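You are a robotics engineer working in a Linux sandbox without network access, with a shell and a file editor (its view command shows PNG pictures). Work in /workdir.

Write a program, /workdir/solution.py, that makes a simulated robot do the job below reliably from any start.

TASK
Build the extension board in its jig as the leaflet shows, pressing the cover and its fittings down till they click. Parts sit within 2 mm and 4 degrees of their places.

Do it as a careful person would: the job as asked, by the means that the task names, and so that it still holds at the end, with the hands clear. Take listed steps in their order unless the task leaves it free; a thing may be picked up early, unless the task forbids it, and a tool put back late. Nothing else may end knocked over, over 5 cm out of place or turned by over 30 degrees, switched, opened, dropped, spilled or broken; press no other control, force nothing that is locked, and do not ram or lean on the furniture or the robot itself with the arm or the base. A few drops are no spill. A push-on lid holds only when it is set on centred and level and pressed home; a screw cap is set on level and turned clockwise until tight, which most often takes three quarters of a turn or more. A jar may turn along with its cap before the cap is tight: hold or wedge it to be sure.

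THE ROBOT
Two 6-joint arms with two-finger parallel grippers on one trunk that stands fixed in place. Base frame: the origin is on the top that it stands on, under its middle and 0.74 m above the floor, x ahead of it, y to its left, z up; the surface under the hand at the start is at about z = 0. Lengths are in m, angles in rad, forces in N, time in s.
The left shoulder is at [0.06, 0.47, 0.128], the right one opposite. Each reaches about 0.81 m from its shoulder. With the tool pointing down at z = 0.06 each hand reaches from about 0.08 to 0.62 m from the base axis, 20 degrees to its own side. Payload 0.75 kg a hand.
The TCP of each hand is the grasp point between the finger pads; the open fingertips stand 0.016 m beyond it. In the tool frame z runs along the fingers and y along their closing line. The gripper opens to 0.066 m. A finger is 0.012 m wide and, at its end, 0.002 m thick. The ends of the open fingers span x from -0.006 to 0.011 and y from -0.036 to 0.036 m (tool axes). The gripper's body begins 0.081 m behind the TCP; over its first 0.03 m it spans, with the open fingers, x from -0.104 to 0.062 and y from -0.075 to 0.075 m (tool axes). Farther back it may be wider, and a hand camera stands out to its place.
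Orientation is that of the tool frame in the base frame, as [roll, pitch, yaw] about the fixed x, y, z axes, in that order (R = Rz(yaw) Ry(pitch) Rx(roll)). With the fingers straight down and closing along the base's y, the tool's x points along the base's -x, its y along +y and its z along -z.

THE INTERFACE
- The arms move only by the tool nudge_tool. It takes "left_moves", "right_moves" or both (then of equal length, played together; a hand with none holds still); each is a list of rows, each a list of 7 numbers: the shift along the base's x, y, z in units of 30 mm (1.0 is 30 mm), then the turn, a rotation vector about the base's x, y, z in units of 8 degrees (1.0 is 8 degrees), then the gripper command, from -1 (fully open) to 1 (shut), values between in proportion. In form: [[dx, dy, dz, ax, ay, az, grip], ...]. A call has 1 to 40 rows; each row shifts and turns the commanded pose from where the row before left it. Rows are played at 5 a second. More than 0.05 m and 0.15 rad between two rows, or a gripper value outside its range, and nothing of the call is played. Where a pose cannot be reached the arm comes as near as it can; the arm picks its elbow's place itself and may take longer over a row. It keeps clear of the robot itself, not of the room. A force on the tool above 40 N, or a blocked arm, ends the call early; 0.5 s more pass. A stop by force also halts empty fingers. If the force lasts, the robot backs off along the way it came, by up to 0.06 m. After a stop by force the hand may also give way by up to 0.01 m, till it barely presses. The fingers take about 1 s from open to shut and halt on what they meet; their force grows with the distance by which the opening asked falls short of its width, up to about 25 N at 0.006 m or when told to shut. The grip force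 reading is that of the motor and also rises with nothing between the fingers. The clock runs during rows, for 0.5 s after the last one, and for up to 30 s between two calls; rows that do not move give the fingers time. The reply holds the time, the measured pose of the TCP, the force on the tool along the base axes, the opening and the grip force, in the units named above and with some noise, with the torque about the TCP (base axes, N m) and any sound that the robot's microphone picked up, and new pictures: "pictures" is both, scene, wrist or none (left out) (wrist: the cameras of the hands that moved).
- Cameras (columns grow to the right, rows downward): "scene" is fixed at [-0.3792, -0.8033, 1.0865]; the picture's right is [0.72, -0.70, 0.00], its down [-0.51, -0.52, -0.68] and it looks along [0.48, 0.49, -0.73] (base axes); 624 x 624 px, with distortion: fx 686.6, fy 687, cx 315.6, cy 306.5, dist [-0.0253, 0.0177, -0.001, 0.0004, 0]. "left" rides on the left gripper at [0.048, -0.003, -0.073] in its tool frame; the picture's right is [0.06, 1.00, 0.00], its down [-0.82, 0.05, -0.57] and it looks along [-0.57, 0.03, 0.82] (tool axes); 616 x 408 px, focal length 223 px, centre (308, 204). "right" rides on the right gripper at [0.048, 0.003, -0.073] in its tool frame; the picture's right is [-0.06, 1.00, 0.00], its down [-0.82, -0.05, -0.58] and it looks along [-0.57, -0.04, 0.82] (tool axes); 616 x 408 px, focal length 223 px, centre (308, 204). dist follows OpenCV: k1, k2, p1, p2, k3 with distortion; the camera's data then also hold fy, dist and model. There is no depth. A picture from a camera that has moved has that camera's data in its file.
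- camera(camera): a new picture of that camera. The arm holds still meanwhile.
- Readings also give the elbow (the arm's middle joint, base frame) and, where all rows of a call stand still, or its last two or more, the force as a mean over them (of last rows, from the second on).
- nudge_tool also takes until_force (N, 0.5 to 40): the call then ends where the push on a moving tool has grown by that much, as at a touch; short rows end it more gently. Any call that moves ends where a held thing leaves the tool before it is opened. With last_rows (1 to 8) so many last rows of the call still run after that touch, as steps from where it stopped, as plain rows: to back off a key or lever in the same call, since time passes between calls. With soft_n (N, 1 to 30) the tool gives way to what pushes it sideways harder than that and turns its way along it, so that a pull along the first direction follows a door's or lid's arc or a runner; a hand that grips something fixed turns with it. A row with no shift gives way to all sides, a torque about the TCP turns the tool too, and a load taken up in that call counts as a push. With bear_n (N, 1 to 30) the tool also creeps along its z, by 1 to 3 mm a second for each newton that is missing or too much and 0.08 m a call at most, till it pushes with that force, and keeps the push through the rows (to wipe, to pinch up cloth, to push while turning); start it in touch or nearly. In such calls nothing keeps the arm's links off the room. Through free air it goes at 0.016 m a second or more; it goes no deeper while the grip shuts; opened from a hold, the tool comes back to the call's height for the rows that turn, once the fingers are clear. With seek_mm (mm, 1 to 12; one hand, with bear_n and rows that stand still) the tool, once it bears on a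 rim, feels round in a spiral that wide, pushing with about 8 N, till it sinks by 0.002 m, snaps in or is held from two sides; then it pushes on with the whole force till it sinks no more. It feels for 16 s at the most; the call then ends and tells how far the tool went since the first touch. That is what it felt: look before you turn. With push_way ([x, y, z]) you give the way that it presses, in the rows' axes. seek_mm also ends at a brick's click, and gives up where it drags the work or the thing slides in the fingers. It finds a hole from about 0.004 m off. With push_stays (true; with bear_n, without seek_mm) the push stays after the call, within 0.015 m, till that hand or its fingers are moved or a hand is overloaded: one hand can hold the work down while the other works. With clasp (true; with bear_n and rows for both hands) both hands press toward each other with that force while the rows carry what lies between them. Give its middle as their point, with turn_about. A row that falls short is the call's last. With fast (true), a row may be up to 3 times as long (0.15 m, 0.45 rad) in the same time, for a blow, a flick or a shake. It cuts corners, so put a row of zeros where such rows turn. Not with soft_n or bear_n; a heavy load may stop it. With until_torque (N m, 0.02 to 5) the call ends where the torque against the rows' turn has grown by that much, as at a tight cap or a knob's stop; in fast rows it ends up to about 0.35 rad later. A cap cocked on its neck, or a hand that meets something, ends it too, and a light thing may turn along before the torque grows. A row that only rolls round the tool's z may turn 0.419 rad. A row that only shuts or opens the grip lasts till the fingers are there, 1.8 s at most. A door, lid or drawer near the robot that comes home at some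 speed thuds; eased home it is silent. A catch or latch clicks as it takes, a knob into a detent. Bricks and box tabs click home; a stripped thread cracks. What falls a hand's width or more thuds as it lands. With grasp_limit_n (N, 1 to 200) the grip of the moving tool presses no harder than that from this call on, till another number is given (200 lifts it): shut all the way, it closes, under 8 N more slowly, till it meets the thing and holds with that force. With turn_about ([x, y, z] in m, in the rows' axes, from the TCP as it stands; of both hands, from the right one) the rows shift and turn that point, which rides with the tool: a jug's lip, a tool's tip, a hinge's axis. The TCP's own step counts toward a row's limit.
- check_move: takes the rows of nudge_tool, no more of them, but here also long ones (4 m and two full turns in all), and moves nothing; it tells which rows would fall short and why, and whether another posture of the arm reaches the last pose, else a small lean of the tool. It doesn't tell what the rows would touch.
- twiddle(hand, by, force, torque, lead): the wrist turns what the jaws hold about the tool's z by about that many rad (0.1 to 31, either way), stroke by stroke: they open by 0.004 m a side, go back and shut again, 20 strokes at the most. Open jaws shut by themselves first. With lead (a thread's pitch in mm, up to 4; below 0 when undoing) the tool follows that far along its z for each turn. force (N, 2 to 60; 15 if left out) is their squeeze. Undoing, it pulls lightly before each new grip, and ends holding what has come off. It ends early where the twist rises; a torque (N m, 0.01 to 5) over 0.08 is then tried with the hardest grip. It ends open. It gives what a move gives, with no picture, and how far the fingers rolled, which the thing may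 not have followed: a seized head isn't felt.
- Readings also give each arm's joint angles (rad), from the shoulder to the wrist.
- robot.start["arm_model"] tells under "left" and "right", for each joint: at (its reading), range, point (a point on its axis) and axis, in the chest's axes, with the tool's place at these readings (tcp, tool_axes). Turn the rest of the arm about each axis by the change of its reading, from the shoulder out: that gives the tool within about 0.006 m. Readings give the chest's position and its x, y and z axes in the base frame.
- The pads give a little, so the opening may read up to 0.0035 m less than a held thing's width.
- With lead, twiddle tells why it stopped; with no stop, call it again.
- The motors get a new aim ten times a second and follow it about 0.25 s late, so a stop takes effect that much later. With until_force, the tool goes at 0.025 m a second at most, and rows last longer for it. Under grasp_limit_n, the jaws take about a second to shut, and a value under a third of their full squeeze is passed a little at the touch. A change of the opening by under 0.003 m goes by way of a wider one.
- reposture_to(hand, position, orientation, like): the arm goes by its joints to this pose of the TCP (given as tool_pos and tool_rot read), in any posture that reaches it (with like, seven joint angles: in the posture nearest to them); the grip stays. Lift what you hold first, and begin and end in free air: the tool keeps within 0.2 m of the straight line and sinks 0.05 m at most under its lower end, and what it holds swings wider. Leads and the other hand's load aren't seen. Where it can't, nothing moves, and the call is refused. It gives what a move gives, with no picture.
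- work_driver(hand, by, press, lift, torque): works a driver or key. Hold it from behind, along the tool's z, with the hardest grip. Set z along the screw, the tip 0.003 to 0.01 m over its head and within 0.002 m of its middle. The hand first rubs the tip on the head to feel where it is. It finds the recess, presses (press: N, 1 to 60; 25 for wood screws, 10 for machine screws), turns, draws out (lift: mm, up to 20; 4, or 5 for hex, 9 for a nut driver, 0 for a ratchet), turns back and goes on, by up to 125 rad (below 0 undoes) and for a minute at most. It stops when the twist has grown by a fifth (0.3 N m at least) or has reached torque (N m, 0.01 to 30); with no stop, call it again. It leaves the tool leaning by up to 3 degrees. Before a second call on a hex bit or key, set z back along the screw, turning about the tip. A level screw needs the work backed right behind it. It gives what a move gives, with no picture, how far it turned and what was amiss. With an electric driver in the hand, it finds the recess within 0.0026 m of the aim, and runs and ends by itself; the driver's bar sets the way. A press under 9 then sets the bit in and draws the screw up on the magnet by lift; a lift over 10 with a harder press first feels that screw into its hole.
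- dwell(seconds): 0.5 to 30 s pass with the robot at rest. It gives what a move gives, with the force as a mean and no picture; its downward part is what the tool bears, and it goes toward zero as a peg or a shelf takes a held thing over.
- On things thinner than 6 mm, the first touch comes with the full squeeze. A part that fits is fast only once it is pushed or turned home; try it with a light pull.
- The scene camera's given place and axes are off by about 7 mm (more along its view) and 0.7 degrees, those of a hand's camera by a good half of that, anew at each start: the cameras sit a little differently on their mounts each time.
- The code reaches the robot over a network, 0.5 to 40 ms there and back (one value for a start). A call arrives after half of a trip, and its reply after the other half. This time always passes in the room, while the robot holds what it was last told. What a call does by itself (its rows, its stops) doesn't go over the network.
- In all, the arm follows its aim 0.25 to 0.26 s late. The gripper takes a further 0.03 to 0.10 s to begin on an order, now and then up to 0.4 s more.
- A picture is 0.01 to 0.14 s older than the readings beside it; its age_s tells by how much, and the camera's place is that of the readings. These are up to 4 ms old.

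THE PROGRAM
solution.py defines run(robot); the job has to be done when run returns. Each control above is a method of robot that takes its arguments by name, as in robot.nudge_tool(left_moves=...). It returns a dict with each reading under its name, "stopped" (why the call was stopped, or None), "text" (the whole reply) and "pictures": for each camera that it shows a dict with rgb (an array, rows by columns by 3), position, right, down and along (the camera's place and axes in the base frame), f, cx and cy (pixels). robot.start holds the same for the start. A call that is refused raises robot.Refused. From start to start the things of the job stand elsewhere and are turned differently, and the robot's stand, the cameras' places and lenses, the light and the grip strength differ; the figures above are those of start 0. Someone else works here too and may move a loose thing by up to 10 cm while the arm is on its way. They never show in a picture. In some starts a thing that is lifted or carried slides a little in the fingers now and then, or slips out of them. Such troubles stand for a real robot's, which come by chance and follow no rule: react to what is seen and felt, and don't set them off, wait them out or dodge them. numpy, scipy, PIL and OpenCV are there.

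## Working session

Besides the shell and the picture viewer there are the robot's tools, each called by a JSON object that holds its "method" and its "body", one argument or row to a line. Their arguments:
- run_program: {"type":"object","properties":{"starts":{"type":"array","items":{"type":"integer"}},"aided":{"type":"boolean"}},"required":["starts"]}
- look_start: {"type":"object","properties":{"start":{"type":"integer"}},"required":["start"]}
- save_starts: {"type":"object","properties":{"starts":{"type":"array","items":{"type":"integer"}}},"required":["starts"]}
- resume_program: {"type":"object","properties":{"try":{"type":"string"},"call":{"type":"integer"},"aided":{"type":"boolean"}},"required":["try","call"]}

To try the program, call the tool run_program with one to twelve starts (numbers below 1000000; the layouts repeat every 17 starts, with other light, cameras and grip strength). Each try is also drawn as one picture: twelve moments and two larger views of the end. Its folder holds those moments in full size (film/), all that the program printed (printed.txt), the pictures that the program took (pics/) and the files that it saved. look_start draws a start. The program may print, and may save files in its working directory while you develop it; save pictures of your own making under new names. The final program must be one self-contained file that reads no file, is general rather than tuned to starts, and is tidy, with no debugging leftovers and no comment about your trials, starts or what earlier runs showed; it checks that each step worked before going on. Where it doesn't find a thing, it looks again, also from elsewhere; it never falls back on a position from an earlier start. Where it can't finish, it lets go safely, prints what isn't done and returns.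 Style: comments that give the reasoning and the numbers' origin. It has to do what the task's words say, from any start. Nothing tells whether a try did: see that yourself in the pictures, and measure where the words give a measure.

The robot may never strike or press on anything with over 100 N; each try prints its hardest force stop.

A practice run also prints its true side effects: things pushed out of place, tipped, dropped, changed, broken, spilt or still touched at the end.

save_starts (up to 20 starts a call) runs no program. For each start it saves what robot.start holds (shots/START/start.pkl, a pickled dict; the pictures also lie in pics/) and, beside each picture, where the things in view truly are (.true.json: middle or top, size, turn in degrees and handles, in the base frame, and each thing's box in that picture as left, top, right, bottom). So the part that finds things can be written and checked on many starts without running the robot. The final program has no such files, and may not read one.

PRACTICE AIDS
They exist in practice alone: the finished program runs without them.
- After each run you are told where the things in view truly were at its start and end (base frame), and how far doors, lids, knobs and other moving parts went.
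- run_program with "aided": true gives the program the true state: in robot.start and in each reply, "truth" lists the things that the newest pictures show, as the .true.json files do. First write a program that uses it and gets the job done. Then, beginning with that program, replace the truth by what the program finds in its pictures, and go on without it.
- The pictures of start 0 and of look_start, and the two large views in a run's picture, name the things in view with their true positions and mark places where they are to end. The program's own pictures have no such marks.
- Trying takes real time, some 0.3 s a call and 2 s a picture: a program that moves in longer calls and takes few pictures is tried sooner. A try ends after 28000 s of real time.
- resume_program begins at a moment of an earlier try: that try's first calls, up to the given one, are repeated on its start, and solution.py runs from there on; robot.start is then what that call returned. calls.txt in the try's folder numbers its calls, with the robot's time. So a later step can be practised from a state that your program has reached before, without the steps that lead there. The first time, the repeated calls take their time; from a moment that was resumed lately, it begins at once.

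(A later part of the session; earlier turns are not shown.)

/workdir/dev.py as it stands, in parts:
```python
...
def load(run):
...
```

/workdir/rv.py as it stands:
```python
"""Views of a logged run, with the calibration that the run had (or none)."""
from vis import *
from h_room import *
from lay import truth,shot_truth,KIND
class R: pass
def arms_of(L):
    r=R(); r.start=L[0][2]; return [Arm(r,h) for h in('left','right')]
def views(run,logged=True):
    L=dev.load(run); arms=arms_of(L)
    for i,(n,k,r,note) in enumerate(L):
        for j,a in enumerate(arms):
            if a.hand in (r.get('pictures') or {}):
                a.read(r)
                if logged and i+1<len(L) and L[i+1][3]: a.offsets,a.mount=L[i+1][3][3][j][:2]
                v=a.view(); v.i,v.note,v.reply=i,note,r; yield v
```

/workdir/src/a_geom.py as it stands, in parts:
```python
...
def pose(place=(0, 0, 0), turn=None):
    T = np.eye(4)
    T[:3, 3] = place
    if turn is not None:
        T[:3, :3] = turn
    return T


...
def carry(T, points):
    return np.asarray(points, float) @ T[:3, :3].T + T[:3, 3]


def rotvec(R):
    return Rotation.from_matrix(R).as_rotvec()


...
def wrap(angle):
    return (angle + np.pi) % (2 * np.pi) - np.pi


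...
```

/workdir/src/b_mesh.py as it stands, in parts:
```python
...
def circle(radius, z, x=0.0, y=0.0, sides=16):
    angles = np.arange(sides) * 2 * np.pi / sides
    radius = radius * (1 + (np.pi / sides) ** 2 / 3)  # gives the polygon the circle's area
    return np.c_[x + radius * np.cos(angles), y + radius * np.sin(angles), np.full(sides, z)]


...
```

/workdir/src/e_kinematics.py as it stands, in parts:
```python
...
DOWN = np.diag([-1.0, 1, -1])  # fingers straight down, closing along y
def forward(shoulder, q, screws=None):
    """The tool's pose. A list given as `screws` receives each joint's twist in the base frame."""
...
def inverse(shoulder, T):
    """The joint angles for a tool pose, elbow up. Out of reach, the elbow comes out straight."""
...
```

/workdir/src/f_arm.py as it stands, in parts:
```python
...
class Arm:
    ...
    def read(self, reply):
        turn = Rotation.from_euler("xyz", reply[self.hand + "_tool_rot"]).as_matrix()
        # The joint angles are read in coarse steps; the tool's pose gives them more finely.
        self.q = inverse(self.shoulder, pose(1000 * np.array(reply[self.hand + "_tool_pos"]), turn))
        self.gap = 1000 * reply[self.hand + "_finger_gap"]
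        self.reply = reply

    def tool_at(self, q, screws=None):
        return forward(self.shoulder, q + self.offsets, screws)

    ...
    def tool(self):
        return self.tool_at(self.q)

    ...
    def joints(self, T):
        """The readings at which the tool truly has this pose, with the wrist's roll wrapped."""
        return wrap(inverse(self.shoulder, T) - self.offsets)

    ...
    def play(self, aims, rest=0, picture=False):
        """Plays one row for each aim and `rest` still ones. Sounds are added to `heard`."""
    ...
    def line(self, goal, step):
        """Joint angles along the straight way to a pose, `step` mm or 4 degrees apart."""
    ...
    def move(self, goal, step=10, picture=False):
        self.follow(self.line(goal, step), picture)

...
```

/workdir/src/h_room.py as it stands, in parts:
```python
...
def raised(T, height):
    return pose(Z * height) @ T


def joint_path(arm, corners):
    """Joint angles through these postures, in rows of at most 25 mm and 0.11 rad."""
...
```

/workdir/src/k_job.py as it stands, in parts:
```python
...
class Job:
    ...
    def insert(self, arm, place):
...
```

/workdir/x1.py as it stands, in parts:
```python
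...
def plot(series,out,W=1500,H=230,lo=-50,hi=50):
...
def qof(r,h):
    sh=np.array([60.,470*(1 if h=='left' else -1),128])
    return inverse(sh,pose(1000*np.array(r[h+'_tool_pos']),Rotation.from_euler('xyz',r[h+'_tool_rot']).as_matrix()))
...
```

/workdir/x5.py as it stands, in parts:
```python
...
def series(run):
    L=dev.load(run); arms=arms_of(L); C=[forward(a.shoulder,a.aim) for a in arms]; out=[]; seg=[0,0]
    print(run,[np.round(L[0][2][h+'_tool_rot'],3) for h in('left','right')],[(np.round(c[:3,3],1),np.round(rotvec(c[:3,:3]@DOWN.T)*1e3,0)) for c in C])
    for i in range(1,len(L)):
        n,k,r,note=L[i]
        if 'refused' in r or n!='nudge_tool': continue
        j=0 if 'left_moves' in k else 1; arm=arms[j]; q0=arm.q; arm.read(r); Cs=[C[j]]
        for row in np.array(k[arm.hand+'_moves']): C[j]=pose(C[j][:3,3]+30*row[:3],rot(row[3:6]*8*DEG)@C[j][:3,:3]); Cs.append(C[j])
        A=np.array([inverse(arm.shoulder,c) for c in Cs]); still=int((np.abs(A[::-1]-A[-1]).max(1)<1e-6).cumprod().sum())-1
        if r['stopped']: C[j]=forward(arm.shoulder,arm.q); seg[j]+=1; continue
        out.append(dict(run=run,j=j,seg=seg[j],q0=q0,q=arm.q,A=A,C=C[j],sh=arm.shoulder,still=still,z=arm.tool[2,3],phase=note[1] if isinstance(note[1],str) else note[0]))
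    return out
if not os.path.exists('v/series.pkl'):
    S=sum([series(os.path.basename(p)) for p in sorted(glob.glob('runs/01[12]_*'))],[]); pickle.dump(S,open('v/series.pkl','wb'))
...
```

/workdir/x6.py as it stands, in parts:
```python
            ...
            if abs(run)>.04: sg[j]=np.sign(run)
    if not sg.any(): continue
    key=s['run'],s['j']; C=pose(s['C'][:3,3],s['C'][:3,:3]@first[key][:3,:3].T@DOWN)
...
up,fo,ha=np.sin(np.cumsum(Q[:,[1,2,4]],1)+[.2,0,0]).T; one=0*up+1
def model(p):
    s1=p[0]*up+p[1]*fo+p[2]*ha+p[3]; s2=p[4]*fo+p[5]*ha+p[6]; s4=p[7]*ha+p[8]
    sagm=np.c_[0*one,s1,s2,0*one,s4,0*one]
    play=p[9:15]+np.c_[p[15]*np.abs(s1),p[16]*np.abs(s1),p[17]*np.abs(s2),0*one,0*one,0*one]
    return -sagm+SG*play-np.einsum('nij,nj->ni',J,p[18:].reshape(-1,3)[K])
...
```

```bash
cd /workdir && export OMP_NUM_THREADS=1 OPENBLAS_NUM_THREADS=1 && sed -i "s/    if not sg.any(): continue/    if not sg.any() or np.abs(wrap(s['A'][-1]-s['q'])).max()>.06: continue/" x6.py && sed -i "s/sagm=np.c_\[0\*one,s1,s2,0\*one,s4,0\*one\]/sagm=np.c_[0*one,s1,s2,0*one,s4,0*one]/" x6.py && python x6.py 2>&1 | grep -v Warn | cut -c1-160 | head -12; python - <<'E' 2>&1 | tail -8
import sys; sys.argv=['']
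exec(open('x6.py').read().split('def model')[0])
from x1 import plot
im=np.full((1000,1500,3),255,np.uint8)
for c,(j,x,lo,hi) in enumerate([(1,16*up+9.5*fo,-10,30),(2,fo,0.3,1.05),(0,16*up+9.5*fo,-10,30),(4,ha,-.7,.7),(5,Q[:,5],-3,3),(3,Q[:,3],-1,1)]):
    ox,oy=c%3*500,c//3*500
    for g in range(-40,41,10): cv2.line(im,(ox,oy+250-6*g),(ox+490,oy+250-6*g),(200,200,200) if g else (0,0,0))
    cv2.putText(im,f'joint {j} {lo}..{hi}',(ox+5,oy+20),0,.6,0)
    for a,l,s,st in zip(x,LAG[:,j],SG[:,j],ST):
        if s: cv2.circle(im,(int(ox+(a-lo)/(hi-lo)*490),int(oy+250-6*l)),2,(0,0,255) if s>0 else (255,0,0),-1 if st>=2 else 1)
cv2.imwrite('v/a.png',im)
E
```

```text
  for k,key in enumerate(keys): print(key,(K==k).sum(),np.nanmean((E*SG)[K==k],0),np.nanmean(E[K==k],0))
3020
592 [ 25  74 474  19]
sag [16.93  8.99  4.32 -0.32 12.4  -1.02  0.09  4.9  -0.91] 
play [ 6.23  3.19  4.95  2.73  1.51  5.76 -0.22  0.48  0.27]
[[ 0.98  1.2   1.22  1.31  1.32  0.64  1.54  0.42  0.76  1.18  1.19  1.   -0.31  1.5   0.59  0.78  0.8   0.58  1.1   0.4 ]
 [ 0.13 -0.17 -0.35 -1.67  0.59  0.05  1.76  0.21  1.18 -0.28  0.37 -0.04 -0.06  0.28  0.42 -0.87  0.35  0.07 -0.11 -0.63]
 [-2.3  -0.84 -1.19 -0.85 -0.91 -1.58 -0.83  0.11 -1.66 -0.55 -1.17 -0.13 -1.38 -0.32 -1.06 -1.36 -1.16  0.67 -1.3  -1.31]]
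rms [4.13 4.02 5.76 4.39 5.   6.88] mad [3.54 3.66 4.59 4.46 4.77 7.07]
('011_start1', 0) 34 [-1.13 -0.27 -0.04   nan -0.73  1.81] [ 0.69 -0.69  0.75   nan  0.51 -2.31]
('011_start1', 1) 57 [ 0.18  0.85 -0.89  3.21  0.4   1.2 ] [-0.4  -0.1   0.4   8.06 -0.1   5.32]
('011_start2', 0) 15 [ 0.81 -0.55 -3.28   nan -2.62 -0.29] [ 1.12  1.58 -1.34   nan -0.88 -3.87]
3020
592 [ 25  74 474  19]
```

View /workdir/v/a.png

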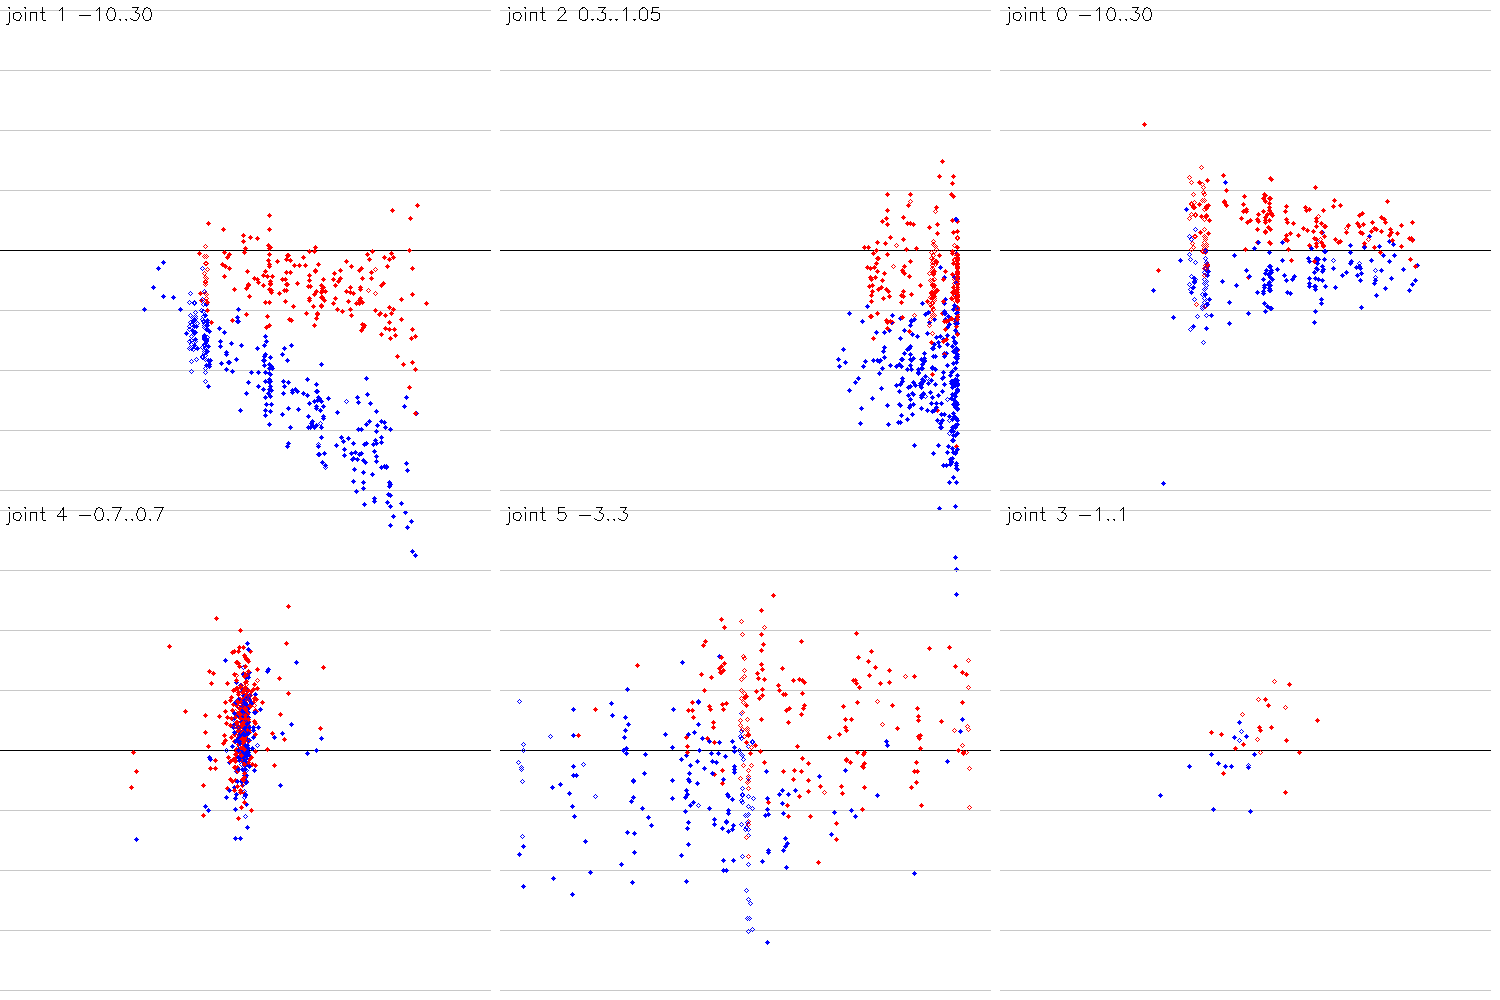

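```bash
cd /workdir && cat > x7.py <<'E'
import sys,pickle; sys.path.insert(0,'/workdir/src'); sys.path.insert(0,'/workdir')
import f_arm
from h_room import *
def sag(q):
    upper, fore, hand = np.sin(np.cumsum(q[[1, 2, 4]]) + [0.2, 0, 0])
    return np.array([0, 17 * upper + 9 * fore + 4 * hand, 12 * fore, 0, 5 * hand, 0]) / 1000
def friction(q): return np.array([3.5,3,5,2,1.5,6])/1000+np.abs(sag(q))*[0,.48,.27,0,0,0]
f_arm.sag=sag
class A(Arm):
    def follow(self,path,picture=False):
        aims,before=[],self.q
        for q in path:
            self.slack=np.where(np.abs(q-before)>.002,np.sign(q-before),self.slack)
            aims.append(q-sag(q)+self.slack*friction(q)); before=q
        self.play(aims,1+picture,picture)
    def steer(self,goal,point,V):
        step=wrap(self.joints(goal)-self.q); screws=[]
        at=carry(self.tool_at(self.q,screws),point); S=np.array(screws)
        J=np.c_[S[:,:3]+np.cross(S[:,3:],at),S[:,5]].T[[0,1,3]]
        want=J@step
        if V['wrist']:
            idle=np.r_[abs(step[0])<V['dz'],(step[1:3]<0)&(step[1:3]>-.005)]
            step[:3][idle]=0
            step[3:]=np.linalg.solve(J[:,3:],want-J[:,:3]@step[:3])
        extra=np.zeros(6)
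        for j in V['rev']:
            if abs(step[j])>.0025 and np.sign(step[j])!=self.slack[j]:
                self.slack[j]=np.sign(step[j]); extra[j]=self.slack[j]*friction(self.q)[j]*V['k']
        a=self.aim; d=V['gain']*step+extra
        self.play([a+d*k/V['rows'] for k in range(1,V['rows']+1)],V['rest'])
def run(robot):
    arms=[A(robot,h) for h in('left','right')]; LOG=[]; rnd=np.random.default_rng(1)
    for a in arms: a.aim=inverse(a.shoulder,pose(forward(a.shoulder,a.aim)[:3,3],DOWN))
    VS=[dict(wrist=1,dz=.003,rev=(0,5),k=1,gain=.8,rows=1,rest=1),dict(wrist=0,dz=.003,rev=(0,5),k=1,gain=.8,rows=1,rest=1),
        dict(wrist=1,dz=.003,rev=(),k=1,gain=.8,rows=2,rest=1),dict(wrist=1,dz=.006,rev=(5,),k=1.3,gain=.7,rows=3,rest=0)]
    P=FINGERTIP+[0,0,12]
    try:
        for t in range(32):
            a=arms[t%2]; v=t//2%len(VS); V=VS[v]
            G=pose((rnd.uniform(200,400),a.side*rnd.uniform(90,330),130),rot(Z*rnd.uniform(-1.2,1.2))@DOWN)
            a.follow(joint_path(a,[a.q,a.joints(raised(G,35))])); a.move(raised(G,9)); E=[]
            err=lambda:np.r_[carry(a.tool,P)-carry(G,P),rotvec(a.tool[:3,:3]@G[:3,:3].T)*1e3]
            for k in range(14):
                e=err(); E.append(e)
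                if np.hypot(*e[:2])<.3 and e[2]<.6 and abs(e[5])<3: break
                a.steer(raised(G,max(e[2]-2.5,0)),P,V)
            F=[]
            for k in range(4):
                a.steer(raised(G,err()[2]-3),P,V); F.append(err())
            LOG.append((v,np.array(E),np.array(F)))
    finally: pickle.dump(LOG,open('log.pkl','wb'))
E
cat > x8.py <<'E'
import pickle,sys,numpy as np
np.set_printoptions(precision=2,suppress=True,linewidth=200)
L=pickle.load(open(f'runs/{sys.argv[1]}/log.pkl','rb'))
for v in sorted({l[0] for l in L}):
    l=[x for x in L if x[0]==v]; F=np.array([x[2] for x in l]); E=np.array([x[1][-1] for x in l])
    print(v,'calls',[len(x[1])-1 for x in l],'first',np.sqrt((np.array([x[1][0] for x in l])**2).mean(0)),'\n  z',E[:,2],'tilt',np.hypot(E[:,3],E[:,4]).mean(),'\n  lateral rms',np.sqrt((F[...,:2]**2).sum(2).mean(0)),'max',np.hypot(F[...,0],F[...,1]).max(0),'yaw',np.sqrt((F[...,5]**2).mean(0)),'z',F[...,2].mean(0))
for i in sys.argv[2:]: print(L[int(i)][0]); print(L[int(i)][1]); print(L[int(i)][2])
E
cp x7.py solution.py
```

```text
(no output)
```

{"method": "run_program", "body": {
  "starts": [5],
  "aided": true
}}

```text
start 5: the program ran to its end; ended at 599 s after 537 calls; force stops 0; side effects: none; picture: runs/014_start5/film.png
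truly, at the start (base frame, m): white lower shell middle [0.331, 0.301, 0.011], turned -93.0 degrees; red contact strip middle [0.134, -0.303, 0.012], turned 90.0 degrees; green contact strip middle [0.363, -0.375, 0.017], turned -90.0 degrees; black contact strip middle [0.421, -0.517, 0.012], turned 180.0 degrees; terminal block middle [0.519, 0.222, 0.01], turned -2.0 degrees; blue cover middle [0.429, -0.075, 0.014], turned 86.0 degrees; socket insert middle [0.545, -0.38, 0.01], turned 5.0 degrees; socket insert middle [0.434, -0.278, 0.01], turned -86.0 degrees; socket insert middle [0.451, -0.381, 0.01], turned 62.0 degrees; socket insert middle [0.506, -0.564, 0.01], turned -86.0 degrees; switch module middle [0.199, 0.234, 0.011], turned -130.0 degrees; fuse holder middle [0.207, 0.136, 0.011], turned -52.0 degrees; pilot lens middle [0.524, 0.336, 0.01], turned -61.0 degrees; leaflet middle [0.601, -0.04, 0.133], turned -87.0 degrees; strip stand middle [0.33, -0.375, 0.006], turned -90.0 degrees; small parts stand middle [0.405, 0.295, 0.007], turned -90.0 degrees
truly, at the end (base frame, m): white lower shell middle [0.331, 0.301, 0.011], turned -93.0 degrees; red contact strip middle [0.134, -0.303, 0.012], turned 90.0 degrees; green contact strip middle [0.363, -0.375, 0.017], turned -90.0 degrees; black contact strip middle [0.421, -0.517, 0.012], turned 180.0 degrees; terminal block middle [0.519, 0.222, 0.01], turned -2.0 degrees; blue cover middle [0.429, -0.075, 0.014], turned 86.0 degrees; socket insert middle [0.545, -0.38, 0.01], turned 5.0 degrees; socket insert middle [0.434, -0.278, 0.01], turned -86.0 degrees; socket insert middle [0.451, -0.381, 0.01], turned 62.0 degrees; socket insert middle [0.506, -0.564, 0.01], turned -86.0 degrees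; switch module middle [0.199, 0.234, 0.011], turned -130.0 degrees; fuse holder middle [0.207, 0.136, 0.011], turned -52.0 degrees; pilot lens middle [0.524, 0.336, 0.01], turned -61.0 degrees; small parts stand middle [0.405, 0.295, 0.007], turned -90.0 degrees; strip stand middle [0.33, -0.375, 0.006], turned -90.0 degrees; leaflet middle [0.601, -0.04, 0.133], turned -87.0 degrees
```

```bash
cd /workdir && python x8.py 014_start5 0 8 1
```

```text
0 calls [13, 4, 13, 13, 9, 11, 4, 13] first [0.42 0.93 7.6  5.06 2.86 6.38] 
  z [-2.31 -0.79 -0.28 -0.4  -1.79 -0.78 -1.58 -1.48] tilt 4.17750504788996 
  lateral rms [1.96 1.23 0.88 0.38] max [3.44 2.78 1.45 0.63] yaw [3.05 1.67 1.38 1.04] z [-1.14 -3.69 -4.95 -7.14]
1 calls [3, 4, 13, 13, 13, 13, 13, 13] first [0.87 1.04 7.47 5.68 2.64 7.7 ] 
  z [-0.4   0.2  -0.09  0.59 -0.92 -0.48 -0.59 -0.69] tilt 3.323703697196215 
  lateral rms [1.57 1.26 0.91 0.9 ] max [2.78 2.26 1.59 1.59] yaw [2.18 2.39 2.69 3.22] z [-0.29 -1.64 -2.91 -4.74]
2 calls [13, 13, 11, 13, 13, 13, 10, 5] first [0.79 0.78 7.5  6.49 3.26 6.1 ] 
  z [-2.47 -2.59 -1.79 -1.31  1.21 -1.19 -1.21  0.01] tilt 4.18699420363011 
  lateral rms [1.73 2.1  0.63 0.79] max [2.44 3.07 1.12 1.36] yaw [2.66 2.16 2.23 2.39] z [-1.49 -2.82 -5.12 -6.72]
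3 calls [10, 4, 8, 13, 13, 13, 6, 5] first [0.57 0.91 7.39 5.02 3.12 7.57] 
  z [-2.03 -0.19 -1.48 -1.39 -1.48 -0.21 -3.39 -1.09] tilt 4.212280024021947 
  lateral rms [0.97 1.   0.57 0.44] max [2.16 2.38 1.38 0.81] yaw [1.59 1.85 1.69 3.23] z [-2.21 -3.71 -5.89 -7.28]
0
[[ 0.27  0.84  6.68 -6.13 -0.56 -6.58]
 [-0.22  0.62  4.31 -2.17  5.53  2.43]
 [ 0.13  0.04  1.94  5.73  7.12  2.43]
 [ 0.37 -0.58 -0.8   1.05 -1.2   0.42]
 [ 0.23 -0.54 -0.89  2.55  0.11  0.42]
 [-0.46  0.65 -1.77  8.95  0.36 -4.6 ]
 [-0.4  -0.67 -1.89  1.12  1.76 -3.58]
 [-0.17 -0.31 -1.99  3.31  0.76 -3.58]
 [-0.2  -0.3  -2.08  4.06  1.43 -0.58]
 [-0.35 -0.14 -2.18  2.63  3.07 -0.57]
 [-0.55 -0.04 -2.08  2.63  3.07 -0.57]
 [ 0.76  0.41 -2.2   1.05 -1.2   2.42]
 [ 0.66  0.41 -2.3   1.05 -1.2   2.42]
 [ 0.34  0.03 -2.31 -5.19  2.89  4.42]]
[[ 0.   -0.71 -2.91 -3.87  1.4  -1.58]
 [ 0.03 -0.05 -5.91  2.06 -6.94 -2.57]
 [-0.05 -0.91 -6.02 -0.1  -7.5  -1.56]
 [-0.04  0.25 -9.29 -1.41  6.19  0.43]]
0
[[-0.76  1.46  7.09 -7.36 -2.73 -3.36]
 [-0.92  1.35  2.51  3.28  3.33 -3.36]
 [ 0.63  0.14  1.39 -0.21 -2.03  1.65]
 [-0.73 -0.14 -0.27  0.88  7.12  2.64]
 [-0.43 -0.04 -1.27  0.88  7.12  2.64]
 [ 0.82 -1.   -1.29 -1.78  1.83  0.65]
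 [ 0.79 -1.   -1.39 -1.88  2.83  0.65]
 [ 0.38 -0.64 -1.59  0.3   3.04 -1.35]
 [-0.05  0.84 -3.48  3.18  4.33 -1.36]
 [-0.84  1.62 -3.67  5.87  7.61 -1.37]
 [-0.43  0.11 -1.4  -1.58 -0.16 -1.35]
 [-0.53  0.11 -1.2  -1.58 -0.16 -1.35]
 [-1.62  0.66 -1.09  0.3   3.04 -1.35]
 [-1.57  0.99 -0.28  1.09  5.13 -1.36]]
[[ 1.42 -0.96  2.18 -4.08 -5.43 -1.36]
 [ 2.14 -1.77  1.27 -7.65 -9.81  2.61]
 [ 1.28 -0.69  0.37 -4.86 -7.52  2.63]
 [-0.26 -0.46 -1.31 -4.37 -2.44 -1.36]]
0
[[ 0.25  0.62  8.22  0.14  4.04  6.43]
 [-0.39 -0.48  3.01 -1.19  2.26 -4.57]
 [ 0.52 -0.37  1.89 -0.95 -1.86 -4.58]
 [-0.58  0.08  1.11  1.93  1.68  3.42]
 [-0.18 -0.24 -0.79  0.95  1.86  0.42]]
[[ 0.48  0.08 -1.8   1.57 -0.29  0.42]
 [-0.13 -0.14 -4.3   0.58 -0.11 -1.58]
 [ 0.38  0.29 -6.1   1.57 -0.29 -1.58]
 [ 0.08 -0.11 -9.1   1.57 -0.29 -1.58]]
```

```bash
cd /workdir && cat > x9.py <<'E'
import sys,pickle; sys.path.insert(0,'/workdir/src'); sys.path.insert(0,'/workdir')
from h_room import *
def run(robot):
    arms=[Arm(robot,h) for h in('left','right')]; LOG=[]
    C=[pose(forward(a.shoulder,a.aim)[:3,3],DOWN) for a in arms]
    def go(seq,tag,**kw):
        k={}
        for j,a in enumerate(arms):
            rows=[]
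            for T in seq:
                T=T[j]; rows.append(np.r_[(T-C[j])[:3,3]/30,rotvec(T[:3,:3]@C[j][:3,:3].T)/(8*DEG),-1].round(9).tolist()); C[j]=T
            k[a.hand+'_moves']=rows
        r=robot.nudge_tool(**k,pictures='none',**kw); r.pop('truth',None)
        LOG.append((tag,r,[c.copy() for c in C]))
    def lin(G,n):
        S=list(C); return [[pose(s[:3,3]+(g-s)[:3,3]*k/n,rot(rotvec(g[:3,:3]@s[:3,:3].T)*k/n)@s[:3,:3]) for s,g in zip(S,G)] for k in range(1,n+1)]
    G=[pose((270,60,140),rot(-Z*1.2)@DOWN),pose((300,-300,140),DOWN)]
    Q=[inverse(a.shoulder,g) for a,g in zip(arms,G)]
    dq=lambda *d:[forward(a.shoulder,q+np.array(d)/1e3) for a,q in zip(arms,Q)]
    off=lambda d:[pose(d)@g for g in G]
    tiny=[off(X*.003),G]
    try:
        go(lin(G,14)+[G]*3,'go')
        N=12
        for k in range(N): go(tiny,'tiny')
        for k in range(N): go([dq(0,0,0,0,0,50),G,G],'roll')
        for k in range(N): go([dq(0,0,0,0,0,50),G]+tiny*4,'roll+tiny')
        for k in range(N): go([dq(0,0,0,0,0,50)]+[G]*9,'roll+zero')
        for k in range(N): go([dq(0,0,0,30,30,0),G,G],'pitch')
        for k in range(N): go([dq(0,0,0,3*m,3*m,0) for m in range(10,-1,-1)]+[G],'pitch slow')
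        for k in range(N): go([off(Z*20),off(Z*20),off(Z*10),G,G],'z fast')
        for k in range(N): go([off(Z*20)]+[off(Z*2*m) for m in range(10,-1,-1)]+[G],'z 2mm')
        for k in range(N): go([off(Z*20)]+[off(Z*.6*m) for m in range(33,-1,-1)]+[G],'z .6mm')
        for k in range(N): go([off(Z*20),off(Z*20),off(Z*10),G,G],'z force',until_force=35)
    finally: pickle.dump(LOG,open('log.pkl','wb'))
E
cat > x10.py <<'E'
from x1 import *
np.set_printoptions(precision=1,suppress=True,linewidth=200)
L=pickle.load(open(f'runs/{sys.argv[1]}/log.pkl','rb'))
for tag in dict.fromkeys(l[0] for l in L[1:]):
    for j,h in enumerate(('left','right')):
        sh=np.array([60.,470*(1-2*j),128]); l=[x for x in L if x[0]==tag][1:]
        lag=np.array([inverse(sh,C[j])-qof(r,h) for _,r,C in l])*1e3; P=np.array([r[h+'_tool_pos'] for _,r,C in l])*1e3
        print('%-11s'%tag,h[0],'lag',lag.mean(0),'sd',lag.std(0),'pos sd',P.std(0), 'pitch',lag[:8,4])
E
cp x9.py solution.py
```

```text
(no output)
```

{"method": "run_program", "body": {
  "starts": [5],
  "aided": true
}}

```text
start 5: the program ran to its end; ended at 316 s after 121 calls; force stops 0; side effects: none; picture: runs/015_start5/film.png
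truly, at the start (base frame, m): white lower shell middle [0.331, 0.301, 0.011], turned -93.0 degrees; red contact strip middle [0.134, -0.303, 0.012], turned 90.0 degrees; green contact strip middle [0.363, -0.375, 0.017], turned -90.0 degrees; black contact strip middle [0.421, -0.517, 0.012], turned 180.0 degrees; terminal block middle [0.519, 0.222, 0.01], turned -2.0 degrees; blue cover middle [0.429, -0.075, 0.014], turned 86.0 degrees; socket insert middle [0.545, -0.38, 0.01], turned 5.0 degrees; socket insert middle [0.434, -0.278, 0.01], turned -86.0 degrees; socket insert middle [0.451, -0.381, 0.01], turned 62.0 degrees; socket insert middle [0.506, -0.564, 0.01], turned -86.0 degrees; switch module middle [0.199, 0.234, 0.011], turned -130.0 degrees; fuse holder middle [0.207, 0.136, 0.011], turned -52.0 degrees; pilot lens middle [0.524, 0.336, 0.01], turned -61.0 degrees; leaflet middle [0.601, -0.04, 0.133], turned -87.0 degrees; strip stand middle [0.33, -0.375, 0.006], turned -90.0 degrees; small parts stand middle [0.405, 0.295, 0.007], turned -90.0 degrees
truly, at the end (base frame, m): white lower shell middle [0.331, 0.301, 0.011], turned -93.0 degrees; red contact strip middle [0.134, -0.303, 0.012], turned 90.0 degrees; green contact strip middle [0.363, -0.375, 0.017], turned -90.0 degrees; black contact strip middle [0.421, -0.517, 0.012], turned 180.0 degrees; terminal block middle [0.519, 0.222, 0.01], turned -2.0 degrees; blue cover middle [0.429, -0.075, 0.014], turned 86.0 degrees; socket insert middle [0.545, -0.38, 0.01], turned 5.0 degrees; socket insert middle [0.434, -0.278, 0.01], turned -86.0 degrees; socket insert middle [0.451, -0.381, 0.01], turned 62.0 degrees; socket insert middle [0.506, -0.564, 0.01], turned -86.0 degrees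; switch module middle [0.199, 0.234, 0.011], turned -130.0 degrees; fuse holder middle [0.207, 0.136, 0.011], turned -52.0 degrees; pilot lens middle [0.524, 0.336, 0.01], turned -61.0 degrees; strip stand middle [0.33, -0.375, 0.006], turned -90.0 degrees; small parts stand middle [0.405, 0.295, 0.007], turned -90.0 degrees; leaflet middle [0.601, -0.04, 0.133], turned -87.0 degrees
```

```bash
cd /workdir && python x10.py 015_start5
```

```text
tiny        l lag [ -1.3 -31.2  -7.9   6.5   0.4  -8.4] sd [0.2 1.5 1.6 0.1 1.1 0.7] pos sd [0.  0.2 0.2] pitch [-1.  -1.1 -0.9 -1.2  1.4  1.4  1.6  1.3]
tiny        r lag [-5.3 -6.  -6.2 -1.5  2.3 -1.2] sd [0.4 0.5 1.1 0.3 0.5 0.4] pos sd [0.2 0.2 0.4] pitch [1.9 2.6 1.7 1.4 1.8 2.1 2.5 2.9]
roll        l lag [ -2.1 -26.4 -14.4   6.6   7.6 -23.2] sd [0.2 1.2 0.8 0.2 1.9 1.8] pos sd [0.1 0.3 0.4] pitch [7.7 7.5 7.2 7.  6.4 6.3 8.8 8.6]
roll        r lag [-4.1 -9.2 -8.3 -0.1  3.1 -8.3] sd [0.5 0.8 0.5 1.1 1.7 2.7] pos sd [0.3 0.2 0.2] pitch [3.1 0.3 6.4 0.6 2.6 3.4 4.9 2.1]
roll+tiny   l lag [ -2.3 -21.3 -17.3   6.4   9.6 -22.5] sd [0.4 1.7 1.2 0.7 2.6 1.1] pos sd [0.2 0.4 0.5] pitch [ 5.3 11.9  6.3  7.8  6.9  9.4 13.   9.1]
roll+tiny   r lag [ -3.2 -10.  -10.   -0.2   5.1  -6.5] sd [0.6 0.9 1.  1.2 1.8 3.2] pos sd [0.3 0.3 0.2] pitch [5.7 2.7 5.5 5.  7.  6.2 7.  7. ]
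roll+zero   l lag [ -2.7 -17.2 -17.9   5.7   9.7 -22.3] sd [0.1 0.8 0.9 0.4 1.6 1.8] pos sd [0.2 0.3 0.2] pitch [ 9.4  5.2 10.7  8.4 11.3 10.1  9.8 10.4]
roll+zero   r lag [ -4.1 -11.1  -9.3   0.6   3.1  -7.7] sd [0.6 0.2 0.3 1.6 1.  3.9] pos sd [0.4 0.2 0.1] pitch [2.1 2.1 2.8 2.5 2.1 2.6 2.6 4.5]
pitch       l lag [ -2.8 -15.8 -17.9   2.1   5.9 -16. ] sd [0.3 0.4 1.1 1.4 4.  0.6] pos sd [0.4 0.7 0.2] pitch [ 5.8 -1.7  4.6 10.3  2.5  8.9  6.8 10.1]
pitch       r lag [ -3.2 -11.6  -8.6  -3.7   1.1   2.1] sd [0.5 0.4 0.4 1.4 2.3 1.2] pos sd [0.4 0.4 0.1] pitch [-1.1  1.2  1.2  2.8 -0.5 -3.8  0.6  3.8]
pitch slow  l lag [  1.6 -13.7 -19.3  -2.1   4.8 -10.2] sd [3.2 1.5 1.7 2.6 3.5 3.3] pos sd [1.4 0.7 0.3] pitch [ 8.7  3.3  5.   9.7  9.4  6.2 -0.6  0.6]
pitch slow  r lag [ -3.3 -10.3  -8.7  -7.7   1.7  -1.9] sd [0.7 1.3 0.5 4.  1.6 1.8] pos sd [0.6 0.7 0.3] pitch [-1.   3.2  3.8  0.6  3.3  1.9  2.7 -1.1]
z fast      l lag [  7.8  -9.4 -15.3  -4.2   1.1  -4.2] sd [0.5 0.6 1.7 0.1 1.3 0.7] pos sd [0.2 0.3 0.6] pitch [0.  3.3 3.1 1.5 1.  1.9 0.5 1.5]
z fast      r lag [-5.1  1.6 -2.6 -9.1 -1.4 -5.7] sd [0.2 1.4 2.2 0.  1.4 0.5] pos sd [0.4 0.3 0.4] pitch [-1.7 -2.4 -3.4 -0.9 -3.4 -1.3  0.8 -2.7]
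z 2mm       l lag [  9.7  -5.7 -15.4  -3.7   1.6  -3.2] sd [0.4 1.2 2.6 0.1 1.5 0.5] pos sd [0.3 0.3 0.6] pitch [ 0.3 -0.7  1.   0.5  4.1  2.8  0.8  1.6]
z 2mm       r lag [-8.1  1.  -2.5 -6.4 -0.3 -8.4] sd [0.4 1.2 1.8 0.4 1.2 0.7] pos sd [0.3 0.3 0.3] pitch [ 0.8  0.8 -0.7 -1.2  1.3 -1.2 -0.1 -3. ]
z .6mm      l lag [ 10.7  -2.9 -14.8  -3.4   1.1  -1.4] sd [0.2 0.6 1.5 0.1 1.  0.4] pos sd [0.1 0.3 0.4] pitch [ 2.2 -0.2  0.8  2.4  1.8  0.7  0.2  1.9]
z .6mm      r lag [-8.5  1.6 -2.8 -6.3 -0.9 -8.2] sd [0.2 0.6 0.9 0.4 1.1 0.3] pos sd [0.1 0.1 0.3] pitch [ 1.6 -0.8 -1.5 -0.1 -1.9 -0.8  0.2 -2.5]
z force     l lag [ 10.9  -2.6 -16.   -3.4   1.6  -1.2] sd [0.2 0.6 3.2 0.2 1.6 0.3] pos sd [0.3 0.4 0.8] pitch [ 0.5  2.5  1.4  0.6 -0.9  2.1  1.9  4.1]
z force     r lag [-8.4  1.5 -3.  -6.2 -0.4 -8.1] sd [0.5 1.1 1.2 0.  1.  0.5] pos sd [0.2 0.3 0.3] pitch [-0.5 -0.9 -2.6 -0.8 -0.8  0.3  0.6 -0.8]
```

```bash
cd /workdir && export OMP_NUM_THREADS=1 OPENBLAS_NUM_THREADS=1 && for d in 2 3; do sed "s/for row in np.array(k\[arm.hand+'_moves'\]):/for row in np.array(k[arm.hand+'_moves']).round($d):/; s/series.pkl/series$d.pkl/g; s/^    print(run.*//" x5.py > x5r.py; sed 's/from x5 /from x5r /' x6.py > x6r.py; echo "rounded to $d"; python x6r.py 2>&1 | grep -E '^(sag|play|rms)'; done; sed -n 1,5p runs/015_start5/calls.txt
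```

```text
rounded to 2
sag [ 15.01  24.38  12.05 -15.08  13.73  10.75   1.32 -10.7   -4.31] 
play [ 3.88  4.03 -5.94  5.13  0.86  3.72 -0.07  0.44  0.95]
rms [10.05  9.3  12.74 16.48 14.02 17.52] mad [ 7.73  7.42  9.52 13.45  9.62 14.28]
rounded to 3
sag [17.11  8.09  3.97  0.68 14.67 -1.15 -1.9   4.03 -1.16] 
play [ 6.4   3.38  4.85  2.58  1.36  6.16 -0.23  0.46  0.26]
rms [4.16 4.05 5.94 4.55 5.2  7.3 ] mad [3.49 3.64 4.77 4.55 4.95 7.45]
1 4.0 s nudge_tool
2 4.9 s nudge_tool
3 5.8 s nudge_tool
4 6.7 s nudge_tool
5 7.6 s nudge_tool
```

```bash
cd /workdir && export OMP_NUM_THREADS=1 OPENBLAS_NUM_THREADS=1 && python - <<'E'
from x1 import *
L=pickle.load(open(f'runs/015_start5/log.pkl','rb')); S=[]
for j,h in enumerate(('left','right')):
    sh=np.array([60.,470*(1-2*j),128])
    lag=np.array([inverse(sh,C[j])-qof(r,h) for _,r,C in L])*1e3
    S+= [list(lag[:,:3].T),list(lag[:,3:].T),list(np.array([r[h+'_contact_force'] for _,r,C in L]).T*2)]
plot(S,'v/a.png',W=1210,H=190,lo=-30,hi=30)
print(L[70][1]['text'])
E
```

```text
time: 131.5
left_tool_pos: [0.2669, 0.0627, 0.1283]
left_tool_rot: [-3.14, -0.026, 1.93]
left_contact_force: [2.3, -3.8, 0.2]
left_torque: [0.07, -0.02, -0.05]
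left_finger_gap: 0.0659
left_grasp_force: 0.1
left_joint angles: [1.101, 0.384, 0.0, 1.374, -0.002, 1.41, -0.11]
left_elbow: [0.1358, 0.321, 0.3839]
right_tool_pos: [0.2964, -0.299, 0.1349]
right_tool_rot: [-3.14, -0.019, 3.14]
right_contact_force: [1.6, 2.0, -0.6]
right_torque: [-0.03, 0.12, 0.01]
right_finger_gap: 0.0659
right_grasp_force: 0.0
right_joint angles: [0.62, -0.155, 0.0, 2.065, 0.01, 1.251, 0.616]
right_elbow: [0.0699, -0.4632, 0.434]
left joints allow a turn about the tool's z of: [2.793, -3.142]
right joints allow a turn about the tool's z of: [2.443, -3.665]
chest position: [-0.0001, -0.0001, 0.1279]
chest axes: [[1.0, 0.0, 0.0], [0.0, 1.0, 0.0], [0.0, 0.0, 1.0]]
```

View /workdir/v/a.png

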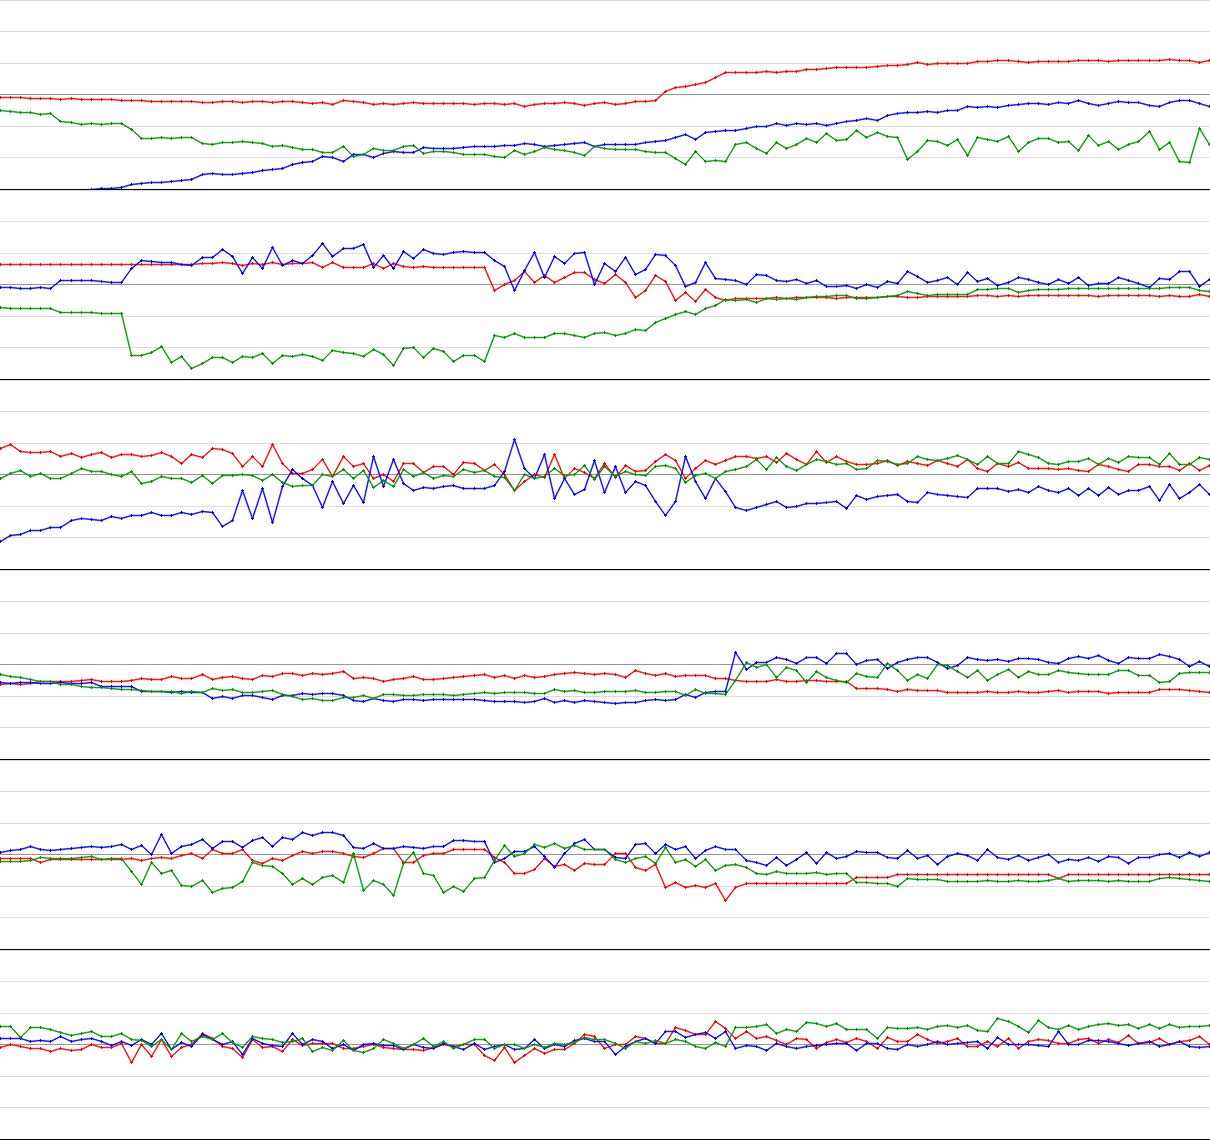

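```bash
cd /workdir && export OMP_NUM_THREADS=1 OPENBLAS_NUM_THREADS=1 && python - <<'E'
from x1 import *
np.set_printoptions(precision=1,suppress=True,linewidth=200)
L=pickle.load(open(f'runs/015_start5/log.pkl','rb')); S=[]
for i in list(range(56,78))+[90,110]:
    t,r,C=L[i]; s=''
    for j,h in enumerate(('left','right')):
        R=Rotation.from_euler('xyz',r[h+'_tool_rot']).as_matrix()
        s+=' '.join('%5.1f'%x for x in np.r_[np.array(r[h+'_tool_pos'])*1e3-C[j][:3,3],rotvec(R@C[j][:3,:3].T)*1e3,r[h+'_mean force']])+' | '
    print(i,t[:10].ljust(10),s) 
E
```

```text
Traceback (most recent call last):
  File "<stdin>", line 8, in <module>
KeyError: 'left_mean force'
```

```bash
cd /workdir && export OMP_NUM_THREADS=1 OPENBLAS_NUM_THREADS=1 && python - <<'E'
from x1 import *
np.set_printoptions(precision=1,suppress=True,linewidth=200)
L=pickle.load(open(f'runs/015_start5/log.pkl','rb')); S=[]
for i in list(range(58,76))+[90,110]:
    t,r,C=L[i]; s=''
    for j,h in enumerate(('left','right')):
        R=Rotation.from_euler('xyz',r[h+'_tool_rot']).as_matrix()
        s+=' '.join('%5.1f'%x for x in np.r_[np.array(r[h+'_tool_pos'])*1e3-C[j][:3,3],rotvec(R@C[j][:3,:3].T)*1e3,r[h+'_contact_force']])+' | '
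    print(i,t[:10].ljust(10),s) 
E
```

```text
58 pitch       -0.5   2.7 -12.5  19.1  14.4 -12.5   0.4  -2.3   1.5 |  -2.0   0.2  -5.8  -6.6  14.0   3.6   1.6   1.0   1.2 | 
59 pitch       -1.0   3.9 -12.3  27.9  16.6 -12.5  -0.5   2.3  -0.7 |  -2.6  -0.1  -5.9  -8.6  17.0   3.7   1.3   0.6   0.9 | 
60 pitch       -0.4   3.0 -12.3  23.0  12.6 -12.5   1.9  -2.8   1.3 |  -2.5  -0.1  -5.9  -8.6  17.0   3.7  -0.5   0.6   0.9 | 
61 pitch slow  -0.9   3.3 -12.3  23.8  16.1 -12.5  -0.4   1.3  -0.3 |  -2.5  -0.8  -5.9 -12.6  17.0   1.7   0.1  -1.5   0.2 | 
62 pitch slow  -0.2   2.7 -12.3  21.1  11.9 -12.5   1.5  -2.7   0.6 |  -2.7  -0.6  -5.8 -12.6  17.0   1.7   0.1  -0.3  -0.6 | 
63 pitch slow  -0.1   4.0 -12.3  28.2  10.3 -12.6   0.6  -1.0   0.0 |  -2.1   0.1  -5.8  -6.6  16.0  -0.5   1.4   0.6   0.5 | 
64 pitch slow  -0.4   3.6 -12.2  25.6  11.5 -12.6   0.7  -1.6  -0.1 |  -2.4   0.4  -5.8  -5.6  16.0   0.6   1.1   1.1   0.2 | 
65 pitch slow  -1.0   2.4 -12.2  19.5  13.5  -9.5   2.2  -4.2   1.3 |  -2.8  -0.1  -5.6  -8.6  17.0  -0.3   0.3   0.3   0.7 | 
66 pitch slow  -1.8   2.0 -12.0  20.2  11.6 -11.6   3.2  -6.4   1.5 |  -3.0   1.2  -5.7  -1.6  19.0   1.6   0.3   2.1   0.2 | 
67 pitch slow  -1.8   3.3 -12.2  26.7   8.5 -12.6   2.3  -4.2   1.0 |  -3.2   1.0  -5.6  -3.6  19.0  -1.6   2.7   2.1   0.8 | 
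68 pitch slow  -3.2   4.6 -12.1  32.1  14.0 -11.6  -0.5   2.9  -1.2 |  -3.5   1.1  -5.5  -1.6  19.0  -1.6   2.3   1.2   0.6 | 
69 pitch slow  -2.4   3.6 -11.8  30.5   9.9 -13.6   1.1  -1.0  -0.1 |  -3.6   0.9  -5.2  -3.6  21.0  -3.6   1.7   1.6  -0.2 | 
70 pitch slow  -3.1   2.7 -11.7  23.7  10.8 -11.6   2.3  -3.8   0.2 |  -3.6   1.0  -5.1  -1.6  19.0  -1.6   1.6   2.0  -0.6 | 
71 pitch slow  -3.7   3.5 -11.5  29.2  10.5 -12.6   1.7  -0.6  -0.5 |  -3.4   1.2  -5.0  -1.6  17.0  -3.6   3.8   1.1   0.4 | 
72 pitch slow  -4.2   3.3 -11.4  29.5   9.6 -12.6   2.3  -2.6   0.6 |  -4.2   1.9  -5.1   1.6  21.0  -3.6   2.6   2.1  -0.3 | 
73 z fast      -3.7   2.1  -9.8  24.9   7.8 -12.6   2.9  -5.2   0.9 |  -2.9   2.1  -0.2   8.6   5.0  -1.6   1.0  -0.5   2.8 | 
74 z fast      -3.8   2.2  -9.3  24.9   7.8 -12.6   2.9  -5.7   1.3 |  -2.0   2.6  -0.2   5.6   7.0  -1.6   2.1  -0.1   2.7 | 
75 z fast      -3.8   2.0  -9.6  23.0   7.1 -13.6   2.6  -5.2   2.4 |  -2.5   2.2   0.0   5.6   7.0  -3.6   1.0  -0.3   2.9 | 
90 z 2mm       -5.2   2.1  -8.5  21.1   6.4 -12.6   2.1  -4.2   1.8 |  -3.0   2.1  -0.9   3.6   5.0  -1.6   0.6   0.1   2.6 | 
110 z force     -5.4   1.2  -5.5  16.5   4.6 -12.6   1.3  -2.0   2.6 |  -3.0   2.5  -0.4   3.6   5.0  -1.6   0.8   0.6   3.4 | 
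```

```bash
cd /workdir && python - <<'E'
s=open('x7.py').read()
a=s.index('    def steer'); 
s=s[:a]+'''    def approach(self,C,V):
        q=inverse(self.shoulder,C); radial=(C[:3,3]-self.shoulder)*[1,1,0]; tang=np.cross(Z,radial)
        if V['joint']:
            back=(2*friction(q)+.004)*[1,1,1,0,-1,1]
            aims=[q-back,q-back]+[q-back*s for s in (.7,.45,.25,.1,0)]
        else:
            aims=[inverse(self.shoulder,pose(Z*z-tang*t/1000)@C) for z,t in V['way']]
        self.play(aims,1)
def run(robot):
    arms=[A(robot,h) for h in('left','right')]; LOG=[]; rnd=np.random.default_rng(1)
    for a in arms: a.aim=inverse(a.shoulder,pose(forward(a.shoulder,a.aim)[:3,3],DOWN))
    w1=[(15,16),(15,16),(10,11),(6,7),(3,3.5),(1,1),(0,0)]; w2=[(15,16),(15,16),(11,8),(7,2),(4,0),(2,0),(.7,0),(0,0)]
    VS=[dict(joint=1,tilt=1),dict(joint=0,tilt=1,way=w1),dict(joint=0,tilt=0,way=w1),dict(joint=0,tilt=0,way=w2)]
    P=FINGERTIP+[0,0,12]
    try:
        for t in range(48):
            a=arms[t%2]; v=t//2%len(VS); V=VS[v]
            G=pose((rnd.uniform(200,400),a.side*rnd.uniform(90,330),130),rot(Z*rnd.uniform(-1.2,1.2))@DOWN)
            a.follow(joint_path(a,[a.q,a.joints(raised(G,35))])); a.move(raised(G,3)); E=[]
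            err=lambda:np.r_[carry(a.tool,P)-carry(G,P),rotvec(a.tool[:3,:3]@G[:3,:3].T)*1e3]
            q=a.joints(G); C=forward(a.shoulder,q-sag(q)+friction(q)*[1,1,1,0,-1,1])
            for k in range(5):
                a.approach(C,V); e=err(); E.append(e); g=1 if k==0 else .7
                w=e[3:]/1e3*([1,1,1] if V['tilt'] or k==0 else [0,0,1]); at=carry(C,P)
                if k<4: C=pose(at-g*e[:3],rot(-g*w))@pose(-at)@C
            F=[]
            for zs in ((1,2,3),(5,7,9)):
                a.play([inverse(a.shoulder,raised(C,-z)) for z in zs],1); F.append(err())
            LOG.append((v,np.array(E),np.array(F)))
    finally: pickle.dump(LOG,open('log.pkl','wb'))
'''
open('x11.py','w').write(s)
E
cat > x12.py <<'E'
import pickle,sys,numpy as np
np.set_printoptions(precision=2,suppress=True,linewidth=200)
L=pickle.load(open(f'runs/{sys.argv[1]}/log.pkl','rb')); rms=lambda a:np.sqrt((a**2).mean(0))
for v in sorted({l[0] for l in L}):
    l=[x for x in L if x[0]==v]; F=np.array([x[2] for x in l]); E=np.array([x[1] for x in l]); n=lambda a:np.hypot(a[...,0],a[...,1])
    print(v,'lateral',rms(n(E)),'z',rms(E[...,2]),'tilt',rms(n(E[...,3:])),'yaw',rms(E[...,5]),'\n   drift',rms(n(F-E[:,-1:])),'max',n(F-E[:,-1:]).max(0),'yaw',rms((F-E[:,-1:])[...,5]),'z',(F-E[:,-1:])[...,2].mean(0),'first mean z',E[:,0,2].mean().round(2))
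for i in sys.argv[2:]: print(L[int(i)][0]); print(L[int(i)][1]); print(L[int(i)][2])
E
cp x11.py solution.py
```

```text
(no output)
```

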